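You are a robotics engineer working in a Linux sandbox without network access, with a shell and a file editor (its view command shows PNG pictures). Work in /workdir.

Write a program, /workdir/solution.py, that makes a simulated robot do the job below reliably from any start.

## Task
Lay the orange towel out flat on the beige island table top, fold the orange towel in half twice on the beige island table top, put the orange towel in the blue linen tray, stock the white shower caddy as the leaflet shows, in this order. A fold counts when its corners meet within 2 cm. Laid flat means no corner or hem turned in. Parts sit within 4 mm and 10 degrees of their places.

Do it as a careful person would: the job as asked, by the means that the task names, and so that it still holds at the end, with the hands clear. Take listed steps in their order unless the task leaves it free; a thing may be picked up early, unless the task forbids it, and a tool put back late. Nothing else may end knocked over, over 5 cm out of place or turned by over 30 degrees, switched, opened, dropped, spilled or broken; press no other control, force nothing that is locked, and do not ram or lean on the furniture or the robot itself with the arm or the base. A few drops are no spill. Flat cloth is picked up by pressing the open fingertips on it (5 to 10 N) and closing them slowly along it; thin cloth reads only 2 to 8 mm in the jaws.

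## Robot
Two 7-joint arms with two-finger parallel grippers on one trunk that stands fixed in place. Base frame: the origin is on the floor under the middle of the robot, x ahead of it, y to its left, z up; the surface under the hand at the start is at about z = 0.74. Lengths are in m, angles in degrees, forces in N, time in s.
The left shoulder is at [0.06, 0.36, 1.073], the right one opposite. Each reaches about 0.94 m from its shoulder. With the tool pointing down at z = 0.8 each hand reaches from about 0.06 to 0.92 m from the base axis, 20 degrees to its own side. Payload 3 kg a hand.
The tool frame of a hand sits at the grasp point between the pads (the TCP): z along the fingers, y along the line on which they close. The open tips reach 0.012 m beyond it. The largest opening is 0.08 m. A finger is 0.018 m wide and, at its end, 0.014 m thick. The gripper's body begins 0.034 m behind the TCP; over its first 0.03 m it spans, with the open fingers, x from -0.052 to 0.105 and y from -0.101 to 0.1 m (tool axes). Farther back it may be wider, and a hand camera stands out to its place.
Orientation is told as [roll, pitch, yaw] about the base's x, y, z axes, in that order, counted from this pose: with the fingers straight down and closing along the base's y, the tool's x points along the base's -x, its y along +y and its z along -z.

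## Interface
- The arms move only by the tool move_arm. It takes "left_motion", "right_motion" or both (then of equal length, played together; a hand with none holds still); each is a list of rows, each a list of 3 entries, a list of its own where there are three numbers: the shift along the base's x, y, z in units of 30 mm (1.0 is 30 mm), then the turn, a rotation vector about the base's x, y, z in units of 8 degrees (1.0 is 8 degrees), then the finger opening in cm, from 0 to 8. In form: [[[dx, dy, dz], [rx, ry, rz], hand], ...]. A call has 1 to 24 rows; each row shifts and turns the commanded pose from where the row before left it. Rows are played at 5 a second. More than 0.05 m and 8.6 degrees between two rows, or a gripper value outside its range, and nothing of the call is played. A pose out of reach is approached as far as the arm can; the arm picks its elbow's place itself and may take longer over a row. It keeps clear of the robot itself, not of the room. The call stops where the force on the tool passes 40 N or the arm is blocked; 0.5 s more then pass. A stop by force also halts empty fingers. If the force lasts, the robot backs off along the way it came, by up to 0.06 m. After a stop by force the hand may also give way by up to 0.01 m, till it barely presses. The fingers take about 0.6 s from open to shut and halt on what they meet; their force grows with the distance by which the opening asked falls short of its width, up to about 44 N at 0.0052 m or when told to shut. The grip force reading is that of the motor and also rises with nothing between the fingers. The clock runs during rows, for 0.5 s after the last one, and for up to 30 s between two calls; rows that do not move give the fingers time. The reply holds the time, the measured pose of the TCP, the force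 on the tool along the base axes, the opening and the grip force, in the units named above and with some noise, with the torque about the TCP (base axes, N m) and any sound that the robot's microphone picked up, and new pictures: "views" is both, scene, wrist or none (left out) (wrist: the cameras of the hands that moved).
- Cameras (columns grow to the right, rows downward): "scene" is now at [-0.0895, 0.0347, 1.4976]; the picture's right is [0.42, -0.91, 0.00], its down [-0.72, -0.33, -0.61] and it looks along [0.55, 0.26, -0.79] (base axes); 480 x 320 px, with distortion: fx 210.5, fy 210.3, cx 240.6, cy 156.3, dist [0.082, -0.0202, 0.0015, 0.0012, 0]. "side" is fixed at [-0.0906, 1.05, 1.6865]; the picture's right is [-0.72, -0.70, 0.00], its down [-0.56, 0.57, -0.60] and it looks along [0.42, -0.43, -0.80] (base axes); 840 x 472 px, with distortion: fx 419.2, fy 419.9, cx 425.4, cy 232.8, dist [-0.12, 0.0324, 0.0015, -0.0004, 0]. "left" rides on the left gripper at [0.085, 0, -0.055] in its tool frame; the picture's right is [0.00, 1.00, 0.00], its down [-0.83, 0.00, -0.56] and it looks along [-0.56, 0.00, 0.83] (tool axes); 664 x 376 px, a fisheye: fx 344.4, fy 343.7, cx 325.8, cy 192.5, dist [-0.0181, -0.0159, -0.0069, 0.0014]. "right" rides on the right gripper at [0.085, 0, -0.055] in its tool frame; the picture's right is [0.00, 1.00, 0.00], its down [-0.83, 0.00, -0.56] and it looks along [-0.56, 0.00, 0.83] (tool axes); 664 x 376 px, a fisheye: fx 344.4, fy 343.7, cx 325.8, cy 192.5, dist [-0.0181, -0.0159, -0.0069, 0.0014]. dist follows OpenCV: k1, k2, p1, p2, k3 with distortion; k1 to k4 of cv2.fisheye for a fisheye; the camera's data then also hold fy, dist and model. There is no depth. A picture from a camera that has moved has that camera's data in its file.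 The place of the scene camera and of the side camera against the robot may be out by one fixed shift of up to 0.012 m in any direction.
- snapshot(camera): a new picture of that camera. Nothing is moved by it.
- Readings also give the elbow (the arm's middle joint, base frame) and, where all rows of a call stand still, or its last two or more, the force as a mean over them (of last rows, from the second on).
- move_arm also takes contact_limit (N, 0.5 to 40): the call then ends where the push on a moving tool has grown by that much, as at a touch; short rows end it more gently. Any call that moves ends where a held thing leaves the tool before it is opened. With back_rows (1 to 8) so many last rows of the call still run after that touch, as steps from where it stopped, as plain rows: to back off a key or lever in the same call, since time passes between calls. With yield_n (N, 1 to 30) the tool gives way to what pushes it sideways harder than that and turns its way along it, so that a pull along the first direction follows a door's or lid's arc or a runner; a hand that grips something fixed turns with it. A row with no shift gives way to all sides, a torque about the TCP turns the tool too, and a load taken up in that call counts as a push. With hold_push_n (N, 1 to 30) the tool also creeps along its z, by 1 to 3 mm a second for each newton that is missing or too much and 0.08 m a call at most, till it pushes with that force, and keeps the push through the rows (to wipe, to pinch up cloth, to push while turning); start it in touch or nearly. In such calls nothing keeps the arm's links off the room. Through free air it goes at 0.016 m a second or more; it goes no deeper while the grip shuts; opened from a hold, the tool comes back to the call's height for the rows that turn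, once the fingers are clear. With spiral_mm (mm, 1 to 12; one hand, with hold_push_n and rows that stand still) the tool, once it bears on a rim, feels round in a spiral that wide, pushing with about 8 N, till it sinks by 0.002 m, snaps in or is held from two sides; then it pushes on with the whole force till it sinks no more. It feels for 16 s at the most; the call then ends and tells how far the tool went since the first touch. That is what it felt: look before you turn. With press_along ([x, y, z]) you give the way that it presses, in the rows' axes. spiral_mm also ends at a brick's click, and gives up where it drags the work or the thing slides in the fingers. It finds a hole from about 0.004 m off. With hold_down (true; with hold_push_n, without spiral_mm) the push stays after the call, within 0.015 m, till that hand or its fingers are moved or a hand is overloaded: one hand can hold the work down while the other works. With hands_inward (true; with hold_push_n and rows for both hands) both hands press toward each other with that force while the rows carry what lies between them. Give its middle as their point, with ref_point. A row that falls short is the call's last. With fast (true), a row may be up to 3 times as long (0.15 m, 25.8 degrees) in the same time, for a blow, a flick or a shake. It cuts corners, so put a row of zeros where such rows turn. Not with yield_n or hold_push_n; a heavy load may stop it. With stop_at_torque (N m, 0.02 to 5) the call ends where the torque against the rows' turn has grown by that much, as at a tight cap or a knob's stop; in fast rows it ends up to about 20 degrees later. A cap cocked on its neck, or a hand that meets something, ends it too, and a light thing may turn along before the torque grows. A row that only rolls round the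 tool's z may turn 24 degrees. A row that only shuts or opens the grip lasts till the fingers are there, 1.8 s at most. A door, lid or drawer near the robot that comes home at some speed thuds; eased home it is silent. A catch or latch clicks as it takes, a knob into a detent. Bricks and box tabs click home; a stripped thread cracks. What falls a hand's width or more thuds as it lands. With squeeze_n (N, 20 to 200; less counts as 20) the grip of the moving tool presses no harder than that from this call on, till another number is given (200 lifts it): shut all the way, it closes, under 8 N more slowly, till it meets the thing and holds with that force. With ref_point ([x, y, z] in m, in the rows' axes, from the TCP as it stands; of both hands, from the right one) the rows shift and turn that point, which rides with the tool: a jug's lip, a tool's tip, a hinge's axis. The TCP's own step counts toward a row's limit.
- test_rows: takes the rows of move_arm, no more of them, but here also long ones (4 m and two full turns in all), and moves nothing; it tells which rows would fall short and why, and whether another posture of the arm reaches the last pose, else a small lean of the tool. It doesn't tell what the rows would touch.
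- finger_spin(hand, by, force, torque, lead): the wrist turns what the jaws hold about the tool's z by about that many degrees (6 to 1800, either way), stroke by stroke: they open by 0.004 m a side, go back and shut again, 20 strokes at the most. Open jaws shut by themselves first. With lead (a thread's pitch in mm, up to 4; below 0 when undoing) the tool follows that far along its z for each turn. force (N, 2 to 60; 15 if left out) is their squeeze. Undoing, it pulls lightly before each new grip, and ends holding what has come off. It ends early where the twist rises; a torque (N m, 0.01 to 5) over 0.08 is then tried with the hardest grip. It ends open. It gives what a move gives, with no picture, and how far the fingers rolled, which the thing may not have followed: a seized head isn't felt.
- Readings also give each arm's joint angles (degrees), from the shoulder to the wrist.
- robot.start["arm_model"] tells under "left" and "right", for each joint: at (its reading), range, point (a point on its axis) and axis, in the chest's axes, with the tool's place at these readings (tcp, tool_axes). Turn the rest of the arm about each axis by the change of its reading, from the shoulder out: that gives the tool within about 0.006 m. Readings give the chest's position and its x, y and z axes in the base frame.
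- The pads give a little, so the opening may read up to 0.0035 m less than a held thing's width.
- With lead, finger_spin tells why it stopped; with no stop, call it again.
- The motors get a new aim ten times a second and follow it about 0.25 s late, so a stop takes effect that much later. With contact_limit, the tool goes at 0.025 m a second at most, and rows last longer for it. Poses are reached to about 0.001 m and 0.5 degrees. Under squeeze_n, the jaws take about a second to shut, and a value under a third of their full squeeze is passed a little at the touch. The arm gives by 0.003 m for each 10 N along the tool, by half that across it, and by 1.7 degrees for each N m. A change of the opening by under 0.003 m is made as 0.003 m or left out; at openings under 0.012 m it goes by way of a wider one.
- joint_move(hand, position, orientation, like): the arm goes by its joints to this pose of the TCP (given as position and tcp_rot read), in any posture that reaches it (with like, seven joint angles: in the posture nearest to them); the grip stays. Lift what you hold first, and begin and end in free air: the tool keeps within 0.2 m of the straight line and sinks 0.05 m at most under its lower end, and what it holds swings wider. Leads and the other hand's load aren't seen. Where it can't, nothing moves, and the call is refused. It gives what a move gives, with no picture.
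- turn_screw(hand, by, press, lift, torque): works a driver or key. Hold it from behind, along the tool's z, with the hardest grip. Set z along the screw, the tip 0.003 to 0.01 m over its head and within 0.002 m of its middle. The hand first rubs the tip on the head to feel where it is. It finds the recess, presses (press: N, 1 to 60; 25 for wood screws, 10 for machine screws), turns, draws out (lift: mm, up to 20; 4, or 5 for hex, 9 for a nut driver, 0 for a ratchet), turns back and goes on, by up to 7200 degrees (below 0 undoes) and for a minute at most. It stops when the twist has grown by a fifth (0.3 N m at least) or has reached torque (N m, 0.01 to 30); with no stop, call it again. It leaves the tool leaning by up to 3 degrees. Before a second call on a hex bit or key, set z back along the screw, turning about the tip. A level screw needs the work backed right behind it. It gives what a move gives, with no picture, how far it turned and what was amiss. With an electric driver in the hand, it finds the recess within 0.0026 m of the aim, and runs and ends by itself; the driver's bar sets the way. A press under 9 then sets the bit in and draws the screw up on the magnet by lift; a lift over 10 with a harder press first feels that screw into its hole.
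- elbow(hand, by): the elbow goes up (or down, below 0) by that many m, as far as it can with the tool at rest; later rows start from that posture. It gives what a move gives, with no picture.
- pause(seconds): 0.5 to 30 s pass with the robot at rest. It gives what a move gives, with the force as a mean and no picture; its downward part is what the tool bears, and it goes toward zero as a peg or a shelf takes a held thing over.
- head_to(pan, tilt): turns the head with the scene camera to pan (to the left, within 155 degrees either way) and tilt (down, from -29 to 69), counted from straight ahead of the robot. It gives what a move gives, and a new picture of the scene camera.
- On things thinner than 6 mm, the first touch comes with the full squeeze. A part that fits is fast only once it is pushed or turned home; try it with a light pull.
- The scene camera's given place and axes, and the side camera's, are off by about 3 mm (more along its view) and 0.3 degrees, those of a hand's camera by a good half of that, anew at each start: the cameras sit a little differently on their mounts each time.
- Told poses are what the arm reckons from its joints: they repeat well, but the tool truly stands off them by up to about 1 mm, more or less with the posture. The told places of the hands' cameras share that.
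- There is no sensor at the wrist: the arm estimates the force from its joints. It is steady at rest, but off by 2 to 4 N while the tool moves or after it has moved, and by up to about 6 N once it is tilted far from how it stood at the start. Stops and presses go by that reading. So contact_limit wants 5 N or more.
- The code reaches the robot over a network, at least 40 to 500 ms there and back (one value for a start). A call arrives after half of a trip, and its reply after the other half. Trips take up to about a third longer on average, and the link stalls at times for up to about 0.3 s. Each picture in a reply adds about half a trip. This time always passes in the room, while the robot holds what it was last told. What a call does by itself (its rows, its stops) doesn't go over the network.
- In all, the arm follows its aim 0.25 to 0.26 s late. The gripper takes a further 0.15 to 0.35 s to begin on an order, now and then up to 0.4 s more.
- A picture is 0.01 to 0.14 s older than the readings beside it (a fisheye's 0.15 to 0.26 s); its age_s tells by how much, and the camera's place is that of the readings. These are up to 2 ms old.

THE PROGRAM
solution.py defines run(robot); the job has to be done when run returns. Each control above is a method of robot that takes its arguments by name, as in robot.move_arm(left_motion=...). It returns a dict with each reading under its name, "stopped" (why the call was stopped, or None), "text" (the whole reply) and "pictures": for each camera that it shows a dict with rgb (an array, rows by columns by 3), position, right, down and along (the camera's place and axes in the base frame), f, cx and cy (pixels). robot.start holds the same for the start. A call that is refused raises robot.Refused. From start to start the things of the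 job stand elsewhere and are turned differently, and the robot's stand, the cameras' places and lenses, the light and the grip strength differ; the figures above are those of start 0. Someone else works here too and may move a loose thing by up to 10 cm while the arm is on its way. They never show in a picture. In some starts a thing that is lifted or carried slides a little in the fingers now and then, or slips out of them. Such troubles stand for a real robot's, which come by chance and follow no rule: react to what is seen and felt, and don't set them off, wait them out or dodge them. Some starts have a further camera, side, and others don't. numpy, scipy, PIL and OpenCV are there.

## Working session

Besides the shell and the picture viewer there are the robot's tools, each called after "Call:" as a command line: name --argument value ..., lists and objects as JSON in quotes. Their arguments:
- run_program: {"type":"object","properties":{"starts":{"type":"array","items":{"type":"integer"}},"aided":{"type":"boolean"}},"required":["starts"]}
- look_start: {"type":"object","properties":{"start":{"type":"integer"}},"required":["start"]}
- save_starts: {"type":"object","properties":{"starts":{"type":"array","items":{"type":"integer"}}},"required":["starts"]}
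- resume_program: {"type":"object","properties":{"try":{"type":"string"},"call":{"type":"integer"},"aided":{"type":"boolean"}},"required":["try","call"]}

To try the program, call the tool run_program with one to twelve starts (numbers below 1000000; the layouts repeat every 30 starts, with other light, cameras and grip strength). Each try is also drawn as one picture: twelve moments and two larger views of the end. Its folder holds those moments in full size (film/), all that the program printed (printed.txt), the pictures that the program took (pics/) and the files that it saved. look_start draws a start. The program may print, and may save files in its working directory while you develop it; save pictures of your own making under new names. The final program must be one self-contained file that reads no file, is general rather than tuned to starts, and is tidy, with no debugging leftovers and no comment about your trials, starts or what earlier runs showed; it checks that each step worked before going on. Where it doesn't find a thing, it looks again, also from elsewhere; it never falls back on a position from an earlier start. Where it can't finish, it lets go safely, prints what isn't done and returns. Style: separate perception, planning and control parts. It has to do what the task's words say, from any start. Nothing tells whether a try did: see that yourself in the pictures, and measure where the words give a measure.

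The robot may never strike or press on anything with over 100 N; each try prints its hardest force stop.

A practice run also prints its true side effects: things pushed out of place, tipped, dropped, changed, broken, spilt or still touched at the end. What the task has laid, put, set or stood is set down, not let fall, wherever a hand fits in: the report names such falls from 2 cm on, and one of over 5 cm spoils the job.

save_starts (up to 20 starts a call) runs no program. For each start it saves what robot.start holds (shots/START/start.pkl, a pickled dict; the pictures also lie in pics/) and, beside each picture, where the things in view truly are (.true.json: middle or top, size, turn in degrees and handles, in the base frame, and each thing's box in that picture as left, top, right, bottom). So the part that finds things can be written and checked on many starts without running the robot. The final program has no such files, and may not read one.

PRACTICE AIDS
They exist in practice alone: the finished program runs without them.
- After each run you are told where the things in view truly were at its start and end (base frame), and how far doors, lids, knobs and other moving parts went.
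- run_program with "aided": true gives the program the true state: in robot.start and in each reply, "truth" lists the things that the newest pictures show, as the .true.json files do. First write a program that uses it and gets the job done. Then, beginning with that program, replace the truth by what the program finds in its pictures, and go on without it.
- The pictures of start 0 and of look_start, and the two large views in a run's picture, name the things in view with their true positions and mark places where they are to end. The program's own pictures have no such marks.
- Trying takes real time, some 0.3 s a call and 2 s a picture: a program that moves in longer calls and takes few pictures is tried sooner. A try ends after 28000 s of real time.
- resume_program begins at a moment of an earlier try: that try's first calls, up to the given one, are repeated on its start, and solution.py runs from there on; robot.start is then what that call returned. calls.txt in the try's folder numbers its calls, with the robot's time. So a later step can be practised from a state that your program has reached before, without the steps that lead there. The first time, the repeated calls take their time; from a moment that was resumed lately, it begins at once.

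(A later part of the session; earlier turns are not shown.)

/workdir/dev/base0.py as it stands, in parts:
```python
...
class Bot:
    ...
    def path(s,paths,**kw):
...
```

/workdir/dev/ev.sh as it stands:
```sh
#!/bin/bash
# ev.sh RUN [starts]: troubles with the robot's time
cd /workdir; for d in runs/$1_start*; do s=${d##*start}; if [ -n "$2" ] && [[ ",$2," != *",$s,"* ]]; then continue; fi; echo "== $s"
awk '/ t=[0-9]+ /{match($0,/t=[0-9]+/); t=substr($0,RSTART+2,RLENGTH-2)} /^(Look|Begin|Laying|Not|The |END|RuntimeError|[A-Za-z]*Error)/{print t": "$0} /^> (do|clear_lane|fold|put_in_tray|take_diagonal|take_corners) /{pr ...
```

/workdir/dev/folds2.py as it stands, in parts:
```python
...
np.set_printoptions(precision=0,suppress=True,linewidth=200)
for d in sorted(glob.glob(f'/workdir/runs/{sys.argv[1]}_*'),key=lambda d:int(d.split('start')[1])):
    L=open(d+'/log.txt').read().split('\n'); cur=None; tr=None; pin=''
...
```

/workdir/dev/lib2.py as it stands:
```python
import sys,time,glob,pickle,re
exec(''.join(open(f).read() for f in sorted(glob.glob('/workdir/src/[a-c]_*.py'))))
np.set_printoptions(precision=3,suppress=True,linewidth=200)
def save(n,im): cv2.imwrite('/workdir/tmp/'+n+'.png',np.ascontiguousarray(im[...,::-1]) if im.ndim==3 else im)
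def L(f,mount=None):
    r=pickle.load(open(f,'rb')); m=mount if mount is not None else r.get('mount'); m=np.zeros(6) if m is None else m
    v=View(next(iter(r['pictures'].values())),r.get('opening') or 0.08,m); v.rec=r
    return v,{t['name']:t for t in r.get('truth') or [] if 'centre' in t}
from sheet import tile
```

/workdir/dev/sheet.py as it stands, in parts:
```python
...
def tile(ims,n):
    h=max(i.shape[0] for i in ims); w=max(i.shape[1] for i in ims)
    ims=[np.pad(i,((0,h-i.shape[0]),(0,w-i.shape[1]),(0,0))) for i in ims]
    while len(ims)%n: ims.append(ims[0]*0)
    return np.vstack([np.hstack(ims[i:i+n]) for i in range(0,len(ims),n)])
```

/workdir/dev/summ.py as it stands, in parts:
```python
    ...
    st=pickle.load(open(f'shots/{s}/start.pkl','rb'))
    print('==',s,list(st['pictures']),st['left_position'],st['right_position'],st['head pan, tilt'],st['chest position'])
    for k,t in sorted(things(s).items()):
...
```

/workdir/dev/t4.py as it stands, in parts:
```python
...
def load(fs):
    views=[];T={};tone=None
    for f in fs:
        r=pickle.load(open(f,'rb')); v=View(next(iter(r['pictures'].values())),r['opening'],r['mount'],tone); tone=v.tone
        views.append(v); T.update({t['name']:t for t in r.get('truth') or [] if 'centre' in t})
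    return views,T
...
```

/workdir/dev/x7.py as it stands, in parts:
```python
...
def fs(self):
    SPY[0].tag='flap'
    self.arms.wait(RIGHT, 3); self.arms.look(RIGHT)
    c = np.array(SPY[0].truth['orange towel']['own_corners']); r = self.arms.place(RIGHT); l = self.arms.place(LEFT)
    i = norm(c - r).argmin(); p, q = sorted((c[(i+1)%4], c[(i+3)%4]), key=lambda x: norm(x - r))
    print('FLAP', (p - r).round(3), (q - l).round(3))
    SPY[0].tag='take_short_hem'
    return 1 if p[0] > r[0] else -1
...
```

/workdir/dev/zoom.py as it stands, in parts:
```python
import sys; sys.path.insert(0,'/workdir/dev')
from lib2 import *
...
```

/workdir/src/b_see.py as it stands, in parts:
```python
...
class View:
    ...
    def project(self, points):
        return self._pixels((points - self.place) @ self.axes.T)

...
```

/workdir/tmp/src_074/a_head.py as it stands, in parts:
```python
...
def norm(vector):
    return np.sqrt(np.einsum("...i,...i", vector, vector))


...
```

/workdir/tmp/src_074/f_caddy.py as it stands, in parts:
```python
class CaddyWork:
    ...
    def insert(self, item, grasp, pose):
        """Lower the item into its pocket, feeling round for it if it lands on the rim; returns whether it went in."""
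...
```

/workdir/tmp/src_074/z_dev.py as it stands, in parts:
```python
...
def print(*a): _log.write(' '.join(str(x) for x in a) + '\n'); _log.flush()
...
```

```bash
cd /workdir; dev/ev.sh 074 "" 130 | cut -c1-260 | head -80; echo; dev/ev.sh 075 "" 130 | cut -c1-260 | head -70
```

```text
== 270
7:clear_lane 45:do 60:take_diagonal 177:fold 212: Beginning again with the towel: the layers do not meet at a corner
226:take_diagonal 342:take_diagonal 462:take_diagonal 608:fold 659:fold 687: RuntimeError: enough
687: END 686.8 real=2210
== 273
6:clear_lane 104:do 114:take_diagonal 229:fold 276:fold 306:put_in_tray 360:do 635: END 634.9 real=1473
== 275
6:clear_lane 198:do 211:take_diagonal 327:fold 372:fold 404:put_in_tray 457:do 808: END 807.7 real=1748
== 276
7:clear_lane 48:do 63:take_diagonal 125: Laying the towel flat, once more: the corner next to the held one does not show
149:take_diagonal 212: Laying the towel flat, once more: the fingers did not get hold of the cloth
237:take_diagonal 334: Laying the towel flat, once more: the corner next to the held one does not show
356:take_diagonal 523:fold 571:fold 608: Beginning again with the towel: a layer of the towel slipped out of the fingers
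627:take_corners 681:take_diagonal 688: RuntimeError: enough
688: END 688.2 real=2408
== 279
7:clear_lane 43:do 57:take_diagonal 172:fold 221:fold 248:put_in_tray 299:do 545: END 544.9 real=1252
== 281
6:clear_lane 104:do 114:take_diagonal 225:fold 266:fold 292:put_in_tray 368: Beginning again with the towel: the fingers did not g
380:take_diagonal 515: Laying the towel flat, once more: the towel does not come to hang by a corner
526:take_diagonal 668:take_diagonal 745: RuntimeError: enough
745: END 744.7 real=2388
== 282
6:clear_lane 38:do 50:take_diagonal 158:take_corners 207:take_corners 222: Laying the towel flat, once more: the right hand lost w
237:take_diagonal 320: Laying the towel flat, once more: no large orange thing is in view
338:take_diagonal 446:take_diagonal 493: Laying the towel flat, once more: the right hand lost what it held
507:take_diagonal 590: Laying the towel flat, once more: the corner next to the held one does not show
611:take_diagonal 680: RuntimeError: enough
680: END 679.6 real=2185
== 284
6:clear_lane 104:do 113:take_diagonal 217:fold 265:fold 294: Beginning again with the towel: the four corners lie too far apart
307:take_corners 342:take_corners 380:take_diagonal 518: Laying the towel flat, once more: the towel does not come to hang by a co
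539:take_diagonal 674: Laying the towel flat, once more: the towel does not come to hang by a corner
687:take_diagonal 709: Laying the towel flat, once more: the fingers did not get hold of the cloth
721:take_diagonal 745: RuntimeError: enough
745: END 745.4 real=2565
== 285
6:clear_lane 42:do 54:take_diagonal 118: Laying the towel flat, once more: stopped in row 13 (right hand): the held thing left the
136:take_diagonal 241:take_diagonal 387:take_diagonal 525:fold 572:fold 596: Beginning again with the towel: a layer of the towel 
610:take_diagonal 654: Laying the towel flat, once more: the hands do not hold the two ends of a diagonal
671:take_diagonal 687: RuntimeError: enough
687: END 687.2 real=2288
== 286
6:clear_lane 41:do 53:take_diagonal 94: Laying the towel flat, once more: the right hand lost what it held
109:take_diagonal 152: Laying the towel flat, once more: the left hand lost what it held
171:take_diagonal 305: Laying the towel flat, once more: the left hand fell short of its goal
321:take_diagonal 407: Laying the towel flat, once more: the corner next to the held one does not show
428:take_diagonal 541:take_diagonal 648:take_diagonal 685: RuntimeError: enough
685: END 684.9 real=2300
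== 288
6:clear_lane 37:do 48:take_diagonal 152:fold 195:fold 225:put_in_tray 262: Beginning again with the towel: a layer of the towel sl
281:take_diagonal 322: Laying the towel flat, once more: the hands do not hold the two ends of a diagonal
335:take_diagonal 374: Laying the towel flat, once more: the hands do not hold the two ends of a diagonal
399:take_diagonal 592:take_diagonal 680: RuntimeError: enough
680: END 680.0 real=2255
== 289
8:clear_lane 108:do 120:take_diagonal 253:fold 300:fold 328:put_in_tray 379:do 531: Looking at the items anew: the left hand lost 
683: END 682.8 real=1618

== 300
6:do 33:take_diagonal 48: Laying the towel flat, once more: the right hand cannot get at the corner
75:take_diagonal 242:take_diagonal 357:fold 406:fold 429: Beginning again with the towel: a layer of the towel slipped out of the 
454:take_diagonal 480: RuntimeError: enough
480: END 480.5 real=1752
== 304
6:do 31:take_diagonal 46: Laying the towel flat, once more: the trailing corner does not show
70:take_diagonal 142: Laying the towel flat, once more: the corner next to the held one does not show
173:take_diagonal 248: Laying the towel flat, once more: the corner next to the held one does not show
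284:take_diagonal 394:fold 442:fold 477:put_in_tray 480: RuntimeError: enough
480: END 480.1 real=1691
== 306
7:do 32:take_diagonal 47: Laying the towel flat, once more: the trailing corner does not show
73:take_diagonal 248:fold 295:fold 324:put_in_tray 376: END 376.1 real=1395
== 309
7:do 30:take_diagonal 45: Laying the towel flat, once more: the right hand cannot get at the corner
70:take_diagonal 265:fold 309: Beginning again with the towel: the layers do not meet: the towel measures [0.314 0.255] m
334:take_diagonal 481: RuntimeError: enough
481: END 481.0 real=1728
== 310
6:do 29:take_diagonal 45: Laying the towel flat, once more: the right hand cannot get at the corner
68:take_diagonal 130: Laying the towel flat, once more: the right hand fell short of its goal
156:take_diagonal 299:fold 344:fold 372:put_in_tray 420: END 420.0 real=1642
== 312
7:do 31:take_diagonal 46: Laying the towel flat, once more: the trailing corner does not show
94:take_diagonal 95: Laying the towel flat, once more: the left hand lost what it held
117:take_diagonal 149: Laying the towel flat, once more: stopped in row 10 (left hand): the force on the tool passed its limit at 
150: Laying the towel flat, once more: stopped in row 5 (right hand): the force on the tool passed its limit at 43 N (the readings
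152: Laying the towel flat, once more: stopped in row 4 (right hand): the force on the tool passed its limit at 45 N (the readings
153: Laying the towel flat, once more: stopped in row 4 (right hand): the force on the tool passed its limit at 46 N (the readings
154: Laying the towel flat, once more: stopped in row 4 (right hand): the force on the tool passed its limit at 45 N (the readings
156: Laying the towel flat, once more: stopped in row 4 (right hand): the force on the tool passed its limit at 44 N (the readings
157: Laying the towel flat, once more: stopped in row 4 (right hand): the force on the tool passed its limit at 44 N (the readings
159: Laying the towel flat, once more: stopped in row 4 (right hand): the force on the tool passed its limit at 44 N (the readings
160: Laying the towel flat, once more: stopped in row 4 (right hand): the force on the tool passed its limit at 44 N (the readings
162: Laying the towel flat, once more: stopped in row 4 (right hand): the force on the tool passed its limit at 44 N (the readings
162: END 161.5 real=648
== 315
6:do 34:take_diagonal 153:fold 206:fold 236: Beginning again with the towel: forced
261:take_diagonal 276: Laying the towel flat, once more: the right hand cannot get at the corner
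301:take_diagonal 419: Laying the towel flat, once more: the left hand fell short of its goal
454:take_diagonal 483: RuntimeError: enough
483: END 482.7 real=1732
== 316
6:do 29:take_diagonal 127:fold 172:fold 200: Beginning again with the towel: forced
224:take_diagonal 262: Laying the towel flat, once more: the fingers did not get hold of the cloth
290:take_diagonal 388: Laying the towel flat, once more: the towel does not come to hang by a corner
414:take_diagonal 428: Laying the towel flat, once more: the right hand cannot get at the corner
452:take_diagonal 484: RuntimeError: enough
484: END 483.8 real=1768
== 318
8:do 37:take_diagonal 154:take_corners 203:take_corners 269:fold 323:fold 360: Beginning again with the towel: forced
388:take_diagonal 481: RuntimeError: enough
481: END 481.2 real=1621
== 320
6:do 34:take_diagonal 135:fold 178:fold 213: Beginning again with the towel: forced
238:take_diagonal 343:take_corners 385:take_corners 449:fold 482: RuntimeError: enough
482: END 482.1 real=1713
== 322
10:do 40:take_diagonal 125: Laying the towel flat, once more: the corner next to the held one does not show
155:take_diagonal 336:take_diagonal 383: Laying the towel flat, once more: the corner next to the held one does not show
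413:take_diagonal 480: RuntimeError: enough
480: END 480.3 real=1663
== 327
10:do 40:take_diagonal 189:take_diagonal 239: Laying the towel flat, once more: the corner next to the held one does not show
269:take_diagonal 358: Laying the towel flat, once more: the corner next to the held one does not show
388:take_diagonal 405: Laying the towel flat, once more: the right hand cannot get at the corner
440:take_diagonal 483: RuntimeError: enough
483: END 483.2 real=1807
```

```bash
cd /workdir; cat > dev/f3.py <<'E'
import glob,re,sys
for d in sorted(sum((glob.glob(f'/workdir/runs/{p}') for p in sys.argv[1:]),[])):
    L=open(d+'/log.txt').read().split('\n'); i=0
    for i,l in enumerate(L):
        if l.startswith('> fold') :
            lay=re.search(r'layers=(\d)',l).group(1); out=[]; res=''
            sz=re.search(r'yaw=(\S+) size=\[\s*(\S+)\s+(\S+?)\s*\]',l)
            for m in L[i+1:]:
                if m.startswith(('< fold','! fold')): res=m[:60] if m[0]=='!' else 'ok'; break
                if m.startswith('RECT'): out.append(re.sub(r'mid=\[.*?\] ','',re.sub(r'(\d)\.\d+',r'\1',m[10:]))[:75])
                o=re.findall(r'o=([\d.]+)',m)
                if len(o)==2 and float(o[1])<0.02: out.append('%d/%d'%(float(o[0])*1e4,float(o[1])*1e4))
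            print(d[-12:].replace('start',''),lay,sz.group(1),' '.join(out),res)
E
python dev/f3.py '044*' '072*' '074*' '075*' | sed 's/  */ /g' | sort -k2,2 -s | cut -c1-200
```

```text
044_180 1 1.6 76/84 39/42 39/42 39/42 39/39 yaw=0 size=[235 285] ext=[242 294] gaps=[3 1 5 2] bulge=9 whole=False) ok
044_184 1 1.7 69/64 40/38 39/38 39/36 39/36 yaw=0 size=[235 287 ] ext=[244 296] gaps=[3 0 6 3] bulge=10 whole=False) ok
044_193 1 -0.6 44/45 41/42 40/41 40/41 39/41 yaw=0 size=[235 288] ext=[241 298] gaps=[1 3 3 2] bulge=7 whole=False) ok
044_197 1 -1.1 42/61 38/53 38/53 38/53 38/53 yaw=0 size=[236 286] ext=[246 298] gaps=[3 0 7 4] bulge=11 whole=False) ok
044_199 1 -1.2 64/38 38/38 38/38 38/38 38/38 yaw=1 size=[235 289] ext=[243 298] gaps=[3 1 5 1] bulge=8 whole=False) ok
044_200 1 1.3 71/77 60/41 59/42 59/42 57/41 yaw=1 size=[235 292] ext=[243 302] gaps=[4 3 5 1] bulge=6 whole=False) ok
044_201 1 0.6 62/42 39/39 39/39 39/39 39/39 yaw=-0 size=[235 281] ext=[239 292] gaps=[4 2 7 2 ] bulge=7 whole=False) ok
044_203 1 -0.5 85/78 41/41 41/41 41/41 41/41 yaw=0 size=[234 288] ext=[245 296] gaps=[1 0 5 2] bulge=9 whole=False) ok
072_241 1 1.2 38/82 41/41 41/41 41/41 38/41 yaw=-0 size=[234 284] ext=[243 297] gaps=[5 3 6 3] bulge=10 whole=False) ok
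072_242 1 0.8 40/66 40/40 40/40 40/40 38/40 yaw=0 size=[234 289] ext=[246 299] gaps=[3 0 8 3] bulge=11 whole=False) ok
072_244 1 -2.1 80/50 43/43 43/43 40/40 40/40 yaw=1 size=[235 290] ext=[246 300 ] gaps=[2 4 4 3] bulge=9 whole=False) ok
072_247 1 6.0 90/54 45/45 45/42 42/42 42/42 yaw=0 size=[240 284] ext=[252 297] gaps=[15 2 7 8] bulge=14 whole=False) ok
072_248 1 -1.4 77/42 38/38 38/42 38/42 38/38 yaw=0 size=[234 295] ext=[244 299] gaps=[4 1 3 3] bulge=8 whole=False) ok
072_250 1 -0.6 80/47 43/46 43/45 42/46 42/46 yaw=1 size=[238 296] ext=[246 302] gaps=[3 1 2 2] bulge=6 whole=False) ok
072_253 1 -1.7 79/47 57/42 56/42 57/41 57/41 ! fold: no large orange thing is in view
072_261 1 0.0 47/45 42/42 45/42 45/45 42/42 yaw=-0 size=[236 285] ext=[243 298 ] gaps=[3 2 5 3] bulge=10 whole=False) ok
072_263 1 -1.4 65/77 57/40 56/41 56/40 54/40 yaw=2 size=[236 294] ext=[243 303] gaps=[3 3 2 5] bulge=5 whole=False) ok
072_263 1 2.1 77/47 41/41 40/41 40/40 40/40 yaw=0 size=[233 290] ext=[245 298] gaps=[2 3 0 5] bulge=10 whole=False) ok
072_266 1 1.1 85/83 45/41 45/41 45/41 45/41 yaw=-0 size=[234 298] ext=[242 307 ] gaps=[ 7 4 4 16] bulge=14 whole=Fals ok
074_270 1 0.5 69/69 61/63 42/61 42/63 42/50 yaw=-1 size=[233 276] ext=[245 283] gaps=[20 1 2 3] bulge=18 whole=Fals ! fold: the layers do not meet at a corner
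074_270 1 1.0 84/78 42/42 42/42 42/42 40/42 yaw=0 size=[236 289] ext=[245 298] gaps=[4 1 6 2] bulge=8 whole=False) ok
074_273 1 0.3 68/65 44/44 44/44 44/44 41/41 yaw=1 size=[235 294] ext=[242 300] gaps=[3 3 2 1] bulge=5 whole=False) ok
074_275 1 -0.1 80/67 42/40 42/42 42/40 40/40 yaw=0 size=[235 288] ext=[247 298] gaps=[4 3 4 3 ] bulge=10 whole=False) ok
074_276 1 1.8 78/78 42/42 42/42 42/42 42/42 yaw=-0 size=[236 286] ext=[242 298] gaps=[3 5 4 4] bulge=9 whole=False) ok
074_279 1 -0.5 78/82 42/42 41/42 41/43 40/42 yaw=0 size=[235 290] ext=[243 299] gaps=[3 1 2 2] bulge=6 whole=False) ok
074_281 1 -0.8 39/40 37/37 37/37 37/37 37/37 yaw=-0 size=[235 288] ext=[245 296] gaps=[2 0 5 4] bulge=8 whole=False) ok
074_284 1 1.4 41/62 38/38 38/38 38/38 38/38 yaw=0 size=[235 289] ext=[242 304] gaps=[2 1 4 3] bulge=10 whole=False) ok
074_285 1 -1.9 47/77 41/43 41/43 41/43 38/41 yaw=-0 size=[236 290] ext=[242 301] gaps=[2 3 4 3] bulge=9 whole=False) ok
074_288 1 -0.3 45/50 45/45 45/45 45/45 45/45 yaw=-0 size=[235 285 ] ext=[244 297] gaps=[5 1 7 2] bulge=11 whole=False) ok
074_289 1 0.6 65/76 57/38 57/41 57/41 38/38 yaw=0 size=[235 286 ] ext=[243 298] gaps=[3 0 5 2] bulge=8 whole=False) ok
075_300 1 -1.9 51/51 47/47 47/47 47/47 47/45 yaw=0 size=[238 292] ext=[248 300] gaps=[5 2 6 3] bulge=8 whole=False) ok
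075_304 1 0.3 76/61 40/40 40/40 40/40 40/40 yaw=0 size=[235 287] ext=[246 298] gaps=[3 6 7 5] bulge=11 whole=False) ok
075_306 1 -1.0 72/75 38/38 38/38 38/38 38/38 yaw=0 size=[234 291] ext=[246 299] gaps=[3 2 3 2] bulge=10 whole=False) ok
075_309 1 -2.5 70/57 43/45 43/43 43/43 41/43 yaw=1 size=[240 294] ext=[257 305] gaps=[8 1 3 4] bulge=15 whole=False) ok
075_310 1 0.5 74/67 40/38 40/38 38/38 38/38 yaw=0 size=[234 290] ext=[247 298] gaps=[2 1 5 3] bulge=10 whole=False) ok
075_315 1 1.9 44/71 46/53 42/47 42/47 44/47 42/47 yaw=0 size=[236 276] ext=[248 285 ] gaps=[4 0 7 4] bulge=12 whole=False) ok
075_316 1 0.0 65/44 40/42 40/42 40/42 38/40 yaw=0 size=[235 282] ext=[242 293] gaps=[4 1 4 2] bulge=10 whole=False) ok
075_318 1 -0.4 44/47 44/47 44/44 41/47 41/44 yaw=0 size=[234 286] ext=[246 295] gaps=[3 2 7 3] bulge=12 whole=False) ok
075_320 1 0.9 50/47 44/44 44/42 44/42 42/40 yaw=1 size=[233 288] ext=[242 299] gaps=[3 4 5 1] bulge=7 whole=False) ok
075_320 1 0.7 62/42 40/40 40/40 40/40 40/40 
044_180 2 -8.2 95/134 90/123 87/109 87/109 84/106 yaw=-5 size=[153 232] ext=[161 242] gaps=[ 4 5 12 13] bulge=10 whole=Fals ok
044_184 2 -9.0 91/90 81/82 79/79 79/79 75/75 yaw=-1 size=[155 244] ext=[164 254] gaps=[ 3 2 18 15] bulge=14 whole=True) ok
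044_193 2 -7.7 104/111 95/88 92/86 92/86 88/83 yaw=-2 size=[156 241] ext=[163 249] gaps=[ 9 3 11 6] bulge=7 whole=True) ok
044_197 2 -8.0 84/106 80/87 80/87 80/87 76/84 yaw=-0 size=[159 242] ext=[162 252] gaps=[8 7 6 6] bulge=7 whole=True) ok
044_199 2 -7.5 92/95 84/81 81/78 81/78 78/78 yaw=-4 size=[154 242] ext=[162 248] gaps=[ 9 4 10 9] bulge=8 whole=True) ok
044_200 2 -7.3 108/99 99/87 97/85 97/85 92/83 yaw=-5 size=[155 242] ext=[166 245] gaps=[ 5 2 16 15] bulge=11 whole=True ok
044_201 2 -9.3 91/83 86/78 86/75 86/75 83/73 yaw=-3 size=[157 242] ext=[162 249] gaps=[ 6 4 15 7] bulge=11 whole=True) ok
044_203 2 -8.7 107/92 95/85 92/85 92/85 92/81 yaw=-3 size=[156 241] ext=[159 246] gaps=[ 4 2 16 10 ] bulge=11 whole=True ok
072_241 2 -3.4 86/95 72/89 65/86 60/86 47/79 yaw=1 size=[159 243] ext=[161 247] gaps=[ 8 3 14 5 ] bulge=10 whole=True ok
072_242 2 -1.5 100/100 88/90 86/86 86/86 80/80 yaw=0 size=[158 244] ext=[160 247] gaps=[10 4 9 3] bulge=7 whole=True) ok
072_244 2 -1.3 103/75 92/140 77/92 75/90 75/88 70/85 yaw=-0 size=[158 238] ext=[161 243] gaps=[ 6 2 13 4] bulge=9 whole=True) ok
072_247 2 -1.5 78/75 75/69 90/66 ! fold: the fingers did not get hold of the cloth
072_248 2 -1.5 86/95 80/86 77/83 77/83 70/77 yaw=0 size=[159 240] ext=[162 245] gaps=[ 6 2 13 4] bulge=9 whole=True) ok
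072_250 2 -2.6 109/103 95/88 92/85 92/84 86/79 yaw=-0 size=[157 242] ext=[160 247] gaps=[ 6 6 10 4] bulge=7 whole=True ok
072_261 2 -5.9 70/109 54/102 ! fold: stopped in row 7 (right hand): the force on the tool
072_263 2 -1.0 94/70 86/77 77/67 76/65 74/65 70/52 yaw=-1 size=[156 242] ext=[159 245] gaps=[ 9 5 14 2] bulge=10 whole=True) ok
072_263 2 -2.2 77/88 67/76 65/74 65/74 65/68 yaw=0 size=[156 240] ext=[163 246 ] gaps=[ 8 3 14 7] bulge=9 whole=True) ok
072_266 2 -0.2 148/148 94/101 92/95 92/95 85/92 yaw=-1 size=[155 236] ext=[161 240] gaps=[6 5 6 6] bulge=5 whole=True) ok
074_270 2 -2.0 71/105 63/92 61/88 61/88 55/84 
074_273 2 -0.9 92/119 78/99 71/95 71/95 65/82 yaw=-0 size=[158 243] ext=[161 247] gaps=[10 6 15 2] bulge=11 whole=True ok
074_275 2 -1.4 86/105 76/95 69/90 69/88 61/84 yaw=-0 size=[154 240] ext=[160 246 ] gaps=[ 7 0 14 6] bulge=10 whole=Tru ok
074_276 2 -3.0 70/70 78/65 78/65 65/44 ! fold: a layer of the towel slipped out of the fingers
074_279 2 -1.1 88/114 74/95 70/92 70/92 62/80 yaw=1 size=[158 242 ] ext=[160 246] gaps=[ 9 2 21 6] bulge=15 whole=True) ok
074_281 2 -1.9 89/103 76/95 73/89 73/89 69/83 yaw=0 size=[158 243] ext=[161 246] gaps=[10 4 13 4] bulge=9 whole=True) ok
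074_284 2 -2.4 81/92 65/84 62/81 62/81 54/76 yaw=1 size=[153 237] ext=[162 243] gaps=[ 6 1 10 8] bulge=8 whole=True) ! fold: the four corners lie too far apart
074_285 2 -2.2 84/55 89/86 79/46 ! fold: a layer of the towel slipped out of the fingers
074_288 2 -3.7 92/109 78/95 73/90 73/90 62/84 yaw=-0 size=[157 243] ext=[163 247 ] gaps=[ 9 4 14 3] bulge=10 whole=True ok
074_289 2 -1.7 81/97 70/89 59/86 59/86 51/81 yaw=-1 size=[157 243] ext=[161 247] gaps=[10 4 15 5] bulge=11 whole=Tru ok
075_300 2 -2.6 99/67 95/77 77/45 ! fold: a layer of the towel slipped out of the fingers
075_304 2 -1.3 83/83 65/68 65/68 65/68 61/65 yaw=1 size=[156 241] ext=[164 246] gaps=[ 8 3 16 7] bulge=12 whole=True) ok
075_306 2 -0.6 99/104 87/84 84/81 84/81 78/78 yaw=0 size=[158 241 ] ext=[161 246] gaps=[ 9 3 10 4] bulge=7 whole=True) ok
075_310 2 -1.5 94/98 85/88 82/83 82/83 77/78 yaw=-0 size=[160 246] ext=[162 250] gaps=[9 5 9 5] bulge=9 whole=True) ok
075_315 2 -3.5 86/111 65/97 63/92 63/92 50/86 yaw=2 size=[155 242] ext=[162 248] gaps=[ 8 0 17 8] bulge=12 whole=True) ok
075_316 2 -3.3 88/101 76/92 73/88 73/88 67/82 yaw=-0 size=[158 243] ext=[161 246] gaps=[11 5 15 4] bulge=11 whole=True) ok
075_318 2 -2.3 105/119 95/99 92/92 92/92 85/82 yaw=-0 size=[158 243] ext=[161 246] gaps=[ 9 4 11 4] bulge=7 whole=True) ok
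075_320 2 -1.4 86/104 74/90 72/86 72/86 62/80 yaw=-1 size=[156 243] ext=[162 247] gaps=[ 9 5 13 2] bulge=10 whole=True) ok
```

```bash
cd /workdir; cat mr.sh dev/r7.py dev/r8.py dev/r1.py; for r in 063 064 065 066 067 068 069 070 071 073; do d=$(ls -d runs/${r}_*); echo $d $(tail -n 3 $d/solution.py | cut -c1-150 | tr '\n' ' ') ; grep -E "^END" $d/log.txt; done; grep -A22 "^> fold.*layers=2" runs/074_start276/log.txt | grep -v pressing_h | cut -c1-330
```

```text
#!/bin/bash
# mr.sh trial 'P dict'
cd /workdir; (cat dev/rs.py; echo "P = dict($2)"; cat dev/$1.py; echo "print('PARAMS', P)") > dev/_cur.py; ./mk.sh _cur >/dev/null
OFF = P.get('off', (0, 0))
def scene(tag):
    old = SPY[0].tag; SPY[0].tag = 'p_scene' ; SPY[0].snapshot(camera='scene'); SPY[0].tag = old
def trial(robot):
    arms, w = setup(robot); tray = w.table.tray
    stack = Rectangle(Outline(arms.look(LEFT), 'orange', 0.752)); print(brief(stack)); peek('start', LEFT)
    hem = P['end'] == 'hem'; H = RIGHT if hem else LEFT; O = OTHER[H]
    if hem:
        w.slide(stack.middle, stack.middle + Y * 0.06, 90, layers=4)
        stack = Rectangle(w.look(stack.middle + Y * 0.06, 0.38, 0.752)); peek('slid', LEFT)
    arms.travel({O: w.table.rest(O) if hem else eased(RIGHT, np.array([0.4, -0.4, 1.05]), 45)})
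    out = stack.rotation[:, 1] * (-1 if hem else 1); yaw = heading(out)
    edge = stack.middle + out * stack.size[1] / 2 + stack.rotation[:, 0] * P.get('side', 0)
    def held(toe, head, pitch, opening):
        """toe: inner tip corner of the finger that stands on the cloth"""
        o = toward(head); lean = turn(np.cross(Z, o) * pitch)
        R = min((tool(head + 90), tool(head - 90)), key=lambda R: twist(H, (toe, R))) if flip is None else tool(head + flip)
        return toe + lean @ (o * opening / 2 + Z * 0.012), lean @ R
    flip = P['flip']
    toe = at_height(edge - out * P['d'], TABLE_Z + 0.017); op = P.get('op', 0.08); p0, p1 = P['pitch']
    first = held(toe, yaw, p0, op)
    arms.travel({H: raised(first, 0.05)}, height=0.88, grip=op); arms.follow(H, raised(first, 0.015)); arms.follow(H, first, contact_limit=12)
    arms.fingers([H], [op] * 4, hold_push_n=P['push']); peek('down', H)
    now = arms.pose(H); shift = now[0] - first[0]; print('shift', shift * 1e3)
    ops = np.linspace(op, 0.018, 15)[1:]; pit = np.interp(ops, (0.035, op), (p1, p0))
    poses = [held(toe + shift, yaw, p, o) for p, o in zip(pit, ops)]
    arms.grips[H] = SHUT
    arms._play({H: arms._rows(H, poses + poses[-1:] * 2, [*ops, 0, 0])}, hold_push_n=P['push']); peek('pinch', H)
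    L = stack.size[1] - P['d']; o = arms.opening(H)
    arms.follow(H, *(held(at_height(toe - out * b, z), yaw, p, o) for b, z, p in ((0, 0.79, p1), (0.02, 0.87, 0), (0.02, 0.95, 0), (0.0, 1.0, 0))), step=0.025, within=0.1); peek('hang', H); scene('hang')
    head = tray.yaw + P['head']; o2 = toward(head)
    def tr(a, z, p): return held(at_height(tray.middle + o2 * a + np.cross(Z, o2) * P.get("side", 0), z), head, p, o)
    path = P['path']
    arms.follow(H, tr(path[0][0], 1.0, path[0][2]), step=0.03); arms.wait(H, 3); peek('over', H); scene('over')
    arms.follow(H, *(tr(*p) for p in path), step=0.015); peek('drawn', H); scene('drawn')
    if P['rel']:
        arms.fingers([H], [SHUT] * 2, hold_push_n=P['rel'])
        arms.open_aside(H, P['wide'], o2 * (P['wide'] - o) / 2 * P.get('aside', 1), hold_push_n=P['rel'])
    else: arms.fingers([H], [P['wide']] * 3)
    peek('open', H)
    w.release([H], [P['wide']])
    arms.travel({LEFT: w.table.rest(LEFT)})
    arms.look_from(RIGHT, viewpoint(RIGHT, tray.middle, 90, 0.36), grip=OPEN); peek('end', RIGHT)
OFF = P.get('off', (0, 0))
def trial(robot):
    arms, w = setup(robot)
    for k, v in P.items(): setattr(TowelWork, k, v)
    stack = Rectangle(Outline(arms.look(LEFT), 'orange', 0.752)); peek('start', LEFT)
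    ga = Arms.grip_along
    def g(self, *a, **k):
        r = ga(self, *a, **k); peek('grip', RIGHT); return r
    Arms.grip_along = g
    try: w.put_in_tray(stack)
    finally: peek('end', RIGHT)
OFF = (0, 0)
def trial(robot):
    arms, w = setup(robot); spot, hands = w.spot, list(INWARD)
    sheet = Rectangle(Outline(arms.look(LEFT), 'orange', 0.748)); layers = 2; aside = -0.015
    half, gap = sheet.size[0] / 2, max(0.178, sheet.size[1] - 0.056)
    middle = sheet.middle + sheet.rotation[:, 0] * P['shift']
    w.PINCHES[2] = P['pinch']
    w.pinch(along_crease(at_height(middle, 0.76), gap, yaw=sheet.yaw), layers); peek('pinch')
    if P.get('slack') is not None: gap = norm(arms.place(LEFT) - arms.place(RIGHT)) - P['slack']
    top, low, pitch = TABLE_Z + half + 0.04, 0.828, 50
    def crease(ahead, z, angle): return along_crease(spot(ahead, aside, z), gap, angle)
    arms.move(along_crease(at_height(middle, 0.85), gap, yaw=sheet.yaw), crease(middle[0] - w.table.edge, top, 0), step=0.03); peek('hang')
    if P.get('stop'):
        peek('hangL', LEFT); SPY[0].tag='p_scene'; robot.snapshot(camera='scene'); return
    arms.move(crease(0.07, top, 30), crease(-0.03, top, pitch), crease(-0.03, low + 0.01, pitch), step=0.035)
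    arms.move(*(crease(ahead, low, pitch) for ahead in np.linspace(0.015, half + 0.02, 4)), step=0.02)
    arms.move(crease(half + 0.06, 0.785, 20), crease(half + 0.085, 0.768 + 0.004 * layers, 10), step=0.03)
    arms.fingers(hands, [0.03])
    arms.move(crease(half + 0.085, 0.86, 10), step=0.02, within=0.05)
    w.look(spot(half / 2 + 0.085, aside, 0), 0.38); peek('end', LEFT)
runs/063_start180 arms.travel({LEFT: w.table.rest(LEFT)}) arms.look_from(RIGHT, viewpoint(RIGHT, tray.middle, 90, 0.36), grip=OPEN); peek('end', RIGHT) print('PARAMS', P)
END 264.8 real=92
runs/064_start180 arms.travel({LEFT: w.table.rest(LEFT)}) arms.look_from(RIGHT, viewpoint(RIGHT, tray.middle, 90, 0.36), grip=OPEN); peek('end', RIGHT) print('PARAMS', P)
END 257.8 real=60
runs/065_start180 arms.travel({LEFT: w.table.rest(LEFT)}) arms.look_from(RIGHT, viewpoint(RIGHT, tray.middle, 90, 0.36), grip=OPEN); peek('end', RIGHT) print('PARAMS', P)
END 286.2 real=146
runs/066_start180 arms.travel({LEFT: w.table.rest(LEFT)}) arms.look_from(RIGHT, viewpoint(RIGHT, tray.middle, 90, 0.36), grip=OPEN); peek('end', RIGHT) print('PARAMS', P)
END 253.1 real=26
runs/067_start180 arms.travel({LEFT: w.table.rest(LEFT)}) arms.look_from(RIGHT, viewpoint(RIGHT, tray.middle, 90, 0.36), grip=OPEN); peek('end', RIGHT) print('PARAMS', P)
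END 281.4 real=119
runs/068_start180 arms.travel({LEFT: w.table.rest(LEFT)}) arms.look_from(RIGHT, viewpoint(RIGHT, tray.middle, 90, 0.36), grip=OPEN); peek('end', RIGHT) print('PARAMS', P)
END 284.7 real=174
runs/069_start180 arms.travel({LEFT: w.table.rest(LEFT)}) arms.look_from(RIGHT, viewpoint(RIGHT, tray.middle, 90, 0.36), grip=OPEN); peek('end', RIGHT) print('PARAMS', P)
END 283.5 real=168
runs/070_start180 try: w.put_in_tray(stack) finally: peek('end', RIGHT) print('PARAMS', P)
END 285.7 real=144
runs/071_start180 try: w.put_in_tray(stack) finally: peek('end', RIGHT) print('PARAMS', P)
END 283.3 real=183
runs/073_start263 try: w.put_in_tray(stack) finally: peek('end', RIGHT) print('PARAMS', P)
END 374.7 real=1284
> fold Rect(mid=[0.518 0.322] yaw=-3.0 size=[291.085 236.64 ] ext=[294.208 243.442] gaps=[5.465 2.012 3.501 0.913] bulge=5.2 whole=True) layers=2 aside=-0.0150 real=1934
> pinch {left: P([0.5225, 0.4121, 0.76] z=[-0.0, -0.05, -1.0] x=87.0), right: P([0.5131, 0.2317, 0.76] z=[0.0, 0.05, -1.0] x=-93.0)} 2 real=1934
  274 t=574 m  l: [0.5227, 0.4117, 0.8227] [-0.1, -3.0, -93.0] F[-0.2, 0.4, 1.4] o=0.051 j=[116, -26, -128, 141, -39, 29, -73] r: [0.5131, 0.2319, 0.8233] [-0.4, -3.2, 87.2] F[-1.0, -1.0, 0.6] o=0.051 j=[48, 52, 6, 78, -4, 48, -33] 
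  275 t=576 m  l: [0.5225, 0.4117, 0.7878] [0.0, -3.0, -93.0] F[-0.1, -0.1, 0.7] o=0.051 j=[123, -31, -137, 139, -45, 25, -69] r: [0.5129, 0.2314, 0.7866] [0.1, -2.9, 87.1] F[0.5, -1.5, -0.4] o=0.051 j=[48, 56, 6, 76, -4, 46, -33] 
  276 t=577 m {'contact_limit': 12} l: [0.5227, 0.4125, 0.7632] [0.0, -3.0, -93.0] F[0.2, 0.9, 2.3] o=0.051 j=[126, -34, -142, 138, -50, 23, -66] r: [0.5132, 0.2317, 0.7638] [0.1, -3.0, 87.1] F[0.7, -0.6, 1.2] o=0.051 j=[48, 58, 6, 75, -4, 45, -33] 
  277 t=580 m {'hold_push_n': 18} l: [0.5229, 0.4121, 0.7585] [0.2, -2.9, -93.1] F[-1.9, 0.6, 18.0] o=0.007 j=[127, -35, -142, 137, -51, 23, -65] r: [0.5153, 0.2349, 0.7588] [-0.2, -3.5, 87.0] F[-0.6, 0.7, 17.4] o=0.007 j=[48, 60, 6, 74, -4, 44, -33] 
> has_layers [left, right] 2 0.0004 real=1958
< has_layers False
  278 t=582 m {'hold_push_n': 18} l: [0.5234, 0.4118, 0.7585] [0.0, -3.1, -93.1] F[-1.2, -1.6, 17.8] o=0.0489 j=[127, -35, -142, 137, -51, 23, -65] r: [0.5157, 0.2342, 0.7587] [-0.3, -3.2, 87.0] F[-0.2, -0.7, 17.8] o=0.0494 j=[48, 60, 6, 73, -5, 44, -33] 
  279 t=584 m  l: [0.5212, 0.4124, 0.7801] [0.0, -3.1, -93.1] F[-0.8, 0.6, 0.7] o=0.0541 j=[122, -32, -138, 139, -48, 25, -68] r: [0.5105, 0.23, 0.7762] [0.3, -2.8, 87.0] F[-0.3, -1.1, -0.2] o=0.0543 j=[48, 56, 6, 76, -4, 45, -33] 
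  280 t=585 m {'contact_limit': 12} l: [0.5226, 0.4121, 0.7638] [-0.3, -2.7, -92.7] F[0.9, 0.0, 1.9] o=0.0541 j=[125, -35, -141, 137, -51, 24, -64] r: [0.5138, 0.2317, 0.7628] [-0.2, -3.0, 87.0] F[-0.9, -1.5, 1.5] o=0.0543 j=[48, 59, 6, 75, -5, 44, -33] 
  281 t=592 m {'hold_push_n': 21} l: [0.5242, 0.4112, 0.7581] [0.4, -2.6, -92.9] F[0.5, -0.4, 20.6] o=0.0078 j=[126, -36, -142, 137, -53, 24, -63] r: [0.5158, 0.2355, 0.7587] [-0.6, -3.3, 87.0] F[-1.2, -1.0, 20.9] o=0.0065 j=[48, 60, 6, 73, -5, 44, -33] 
> has_layers [left, right] 2 0.0011 real=2022
< has_layers False
  282 t=594 m {'hold_push_n': 18} l: [0.5242, 0.4113, 0.7581] [0.2, -2.6, -92.9] F[1.2, 0.9, 19.6] o=0.0523 j=[126, -36, -142, 137, -53, 24, -63] r: [0.5162, 0.2347, 0.7586] [-0.2, -3.3, 87.0] F[0.5, -1.3, 18.3] o=0.0523 j=[48, 60, 6, 73, -5, 44, -33] 
  283 t=596 m  l: [0.5202, 0.4119, 0.7794] [-0.5, -3.0, -92.9] F[-0.6, 0.4, -0.7] o=0.0572 j=[121, -33, -136, 139, -49, 26, -66] r: [0.5101, 0.2296, 0.7759] [0.2, -2.6, 87.0] F[-0.7, -1.6, 1.0] o=0.0572 j=[48, 56, 6, 76, -5, 45, -32] 
  284 t=597 m {'contact_limit': 12} l: [0.5228, 0.413, 0.7638] [0.2, -3.2, -93.0] F[-0.3, -0.2, 1.6] o=0.0572 j=[124, -36, -139, 137, -53, 24, -64] r: [0.513, 0.2316, 0.7634] [0.0, -3.2, 87.0] F[0.0, -1.2, 1.2] o=0.0572 j=[48, 58, 6, 75, -5, 44, -33] 
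  285 t=604 m {'hold_push_n': 24} l: [0.525, 0.4108, 0.7581] [0.4, -3.2, -93.1] F[0.2, -1.8, 25.2] o=0.0078 j=[124, -37, -140, 136, -54, 24, -63] r: [0.5157, 0.2355, 0.7586] [-0.5, -3.6, 87.2] F[-0.5, -0.6, 22.7] o=0.0065 j=[48, 60, 6, 73, -5, 44, -33] 
> has_layers [left, right] 2 0.0018 real=2082
```

```bash
cd /workdir; cat > dev/fp.py <<'E'
import sys; sys.path.insert(0,'/workdir/dev')
from lib2 import *
ims=[]
for d in sorted(glob.glob(f'/workdir/runs/{sys.argv[1]}')):
    for f in sorted(glob.glob(d+'/snap_*_right_flap.pkl')):
        rec=pickle.load(open(f,'rb')); im=np.ascontiguousarray(np.asarray(rec['pictures']['right']['rgb'])[:, 182:482])
        t=[t for t in rec['truth'] if t['name']=='orange towel'][0]; c=np.array(t['own_corners']); r=np.array(rec['reading']['right_position'])
        i=np.linalg.norm(c-r,axis=1).argmin(); p,q=sorted((c[(i+1)%4],c[(i+3)%4]),key=lambda x:np.linalg.norm(x-r))
        v,_=L(f); 
        for x,col in ((p,(0,0,255)),(q,(0,160,0))):
            u=v.project(x); cv2.circle(im,(int(u[0]-182),int(u[1])),4,col,1)
        im=cv2.resize(im,(240,300),interpolation=cv2.INTER_AREA)
        cv2.putText(im,f'{d[-3:]}:{f.split("snap_")[1][:3]} {(p-r)[0]*1000:.0f}',(4,16),0,0.5,(0,0,255),2); ims.append(im)
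save('a',tile(ims,8))
E
python dev/fp.py '076*'
```

```text
(no output)
```

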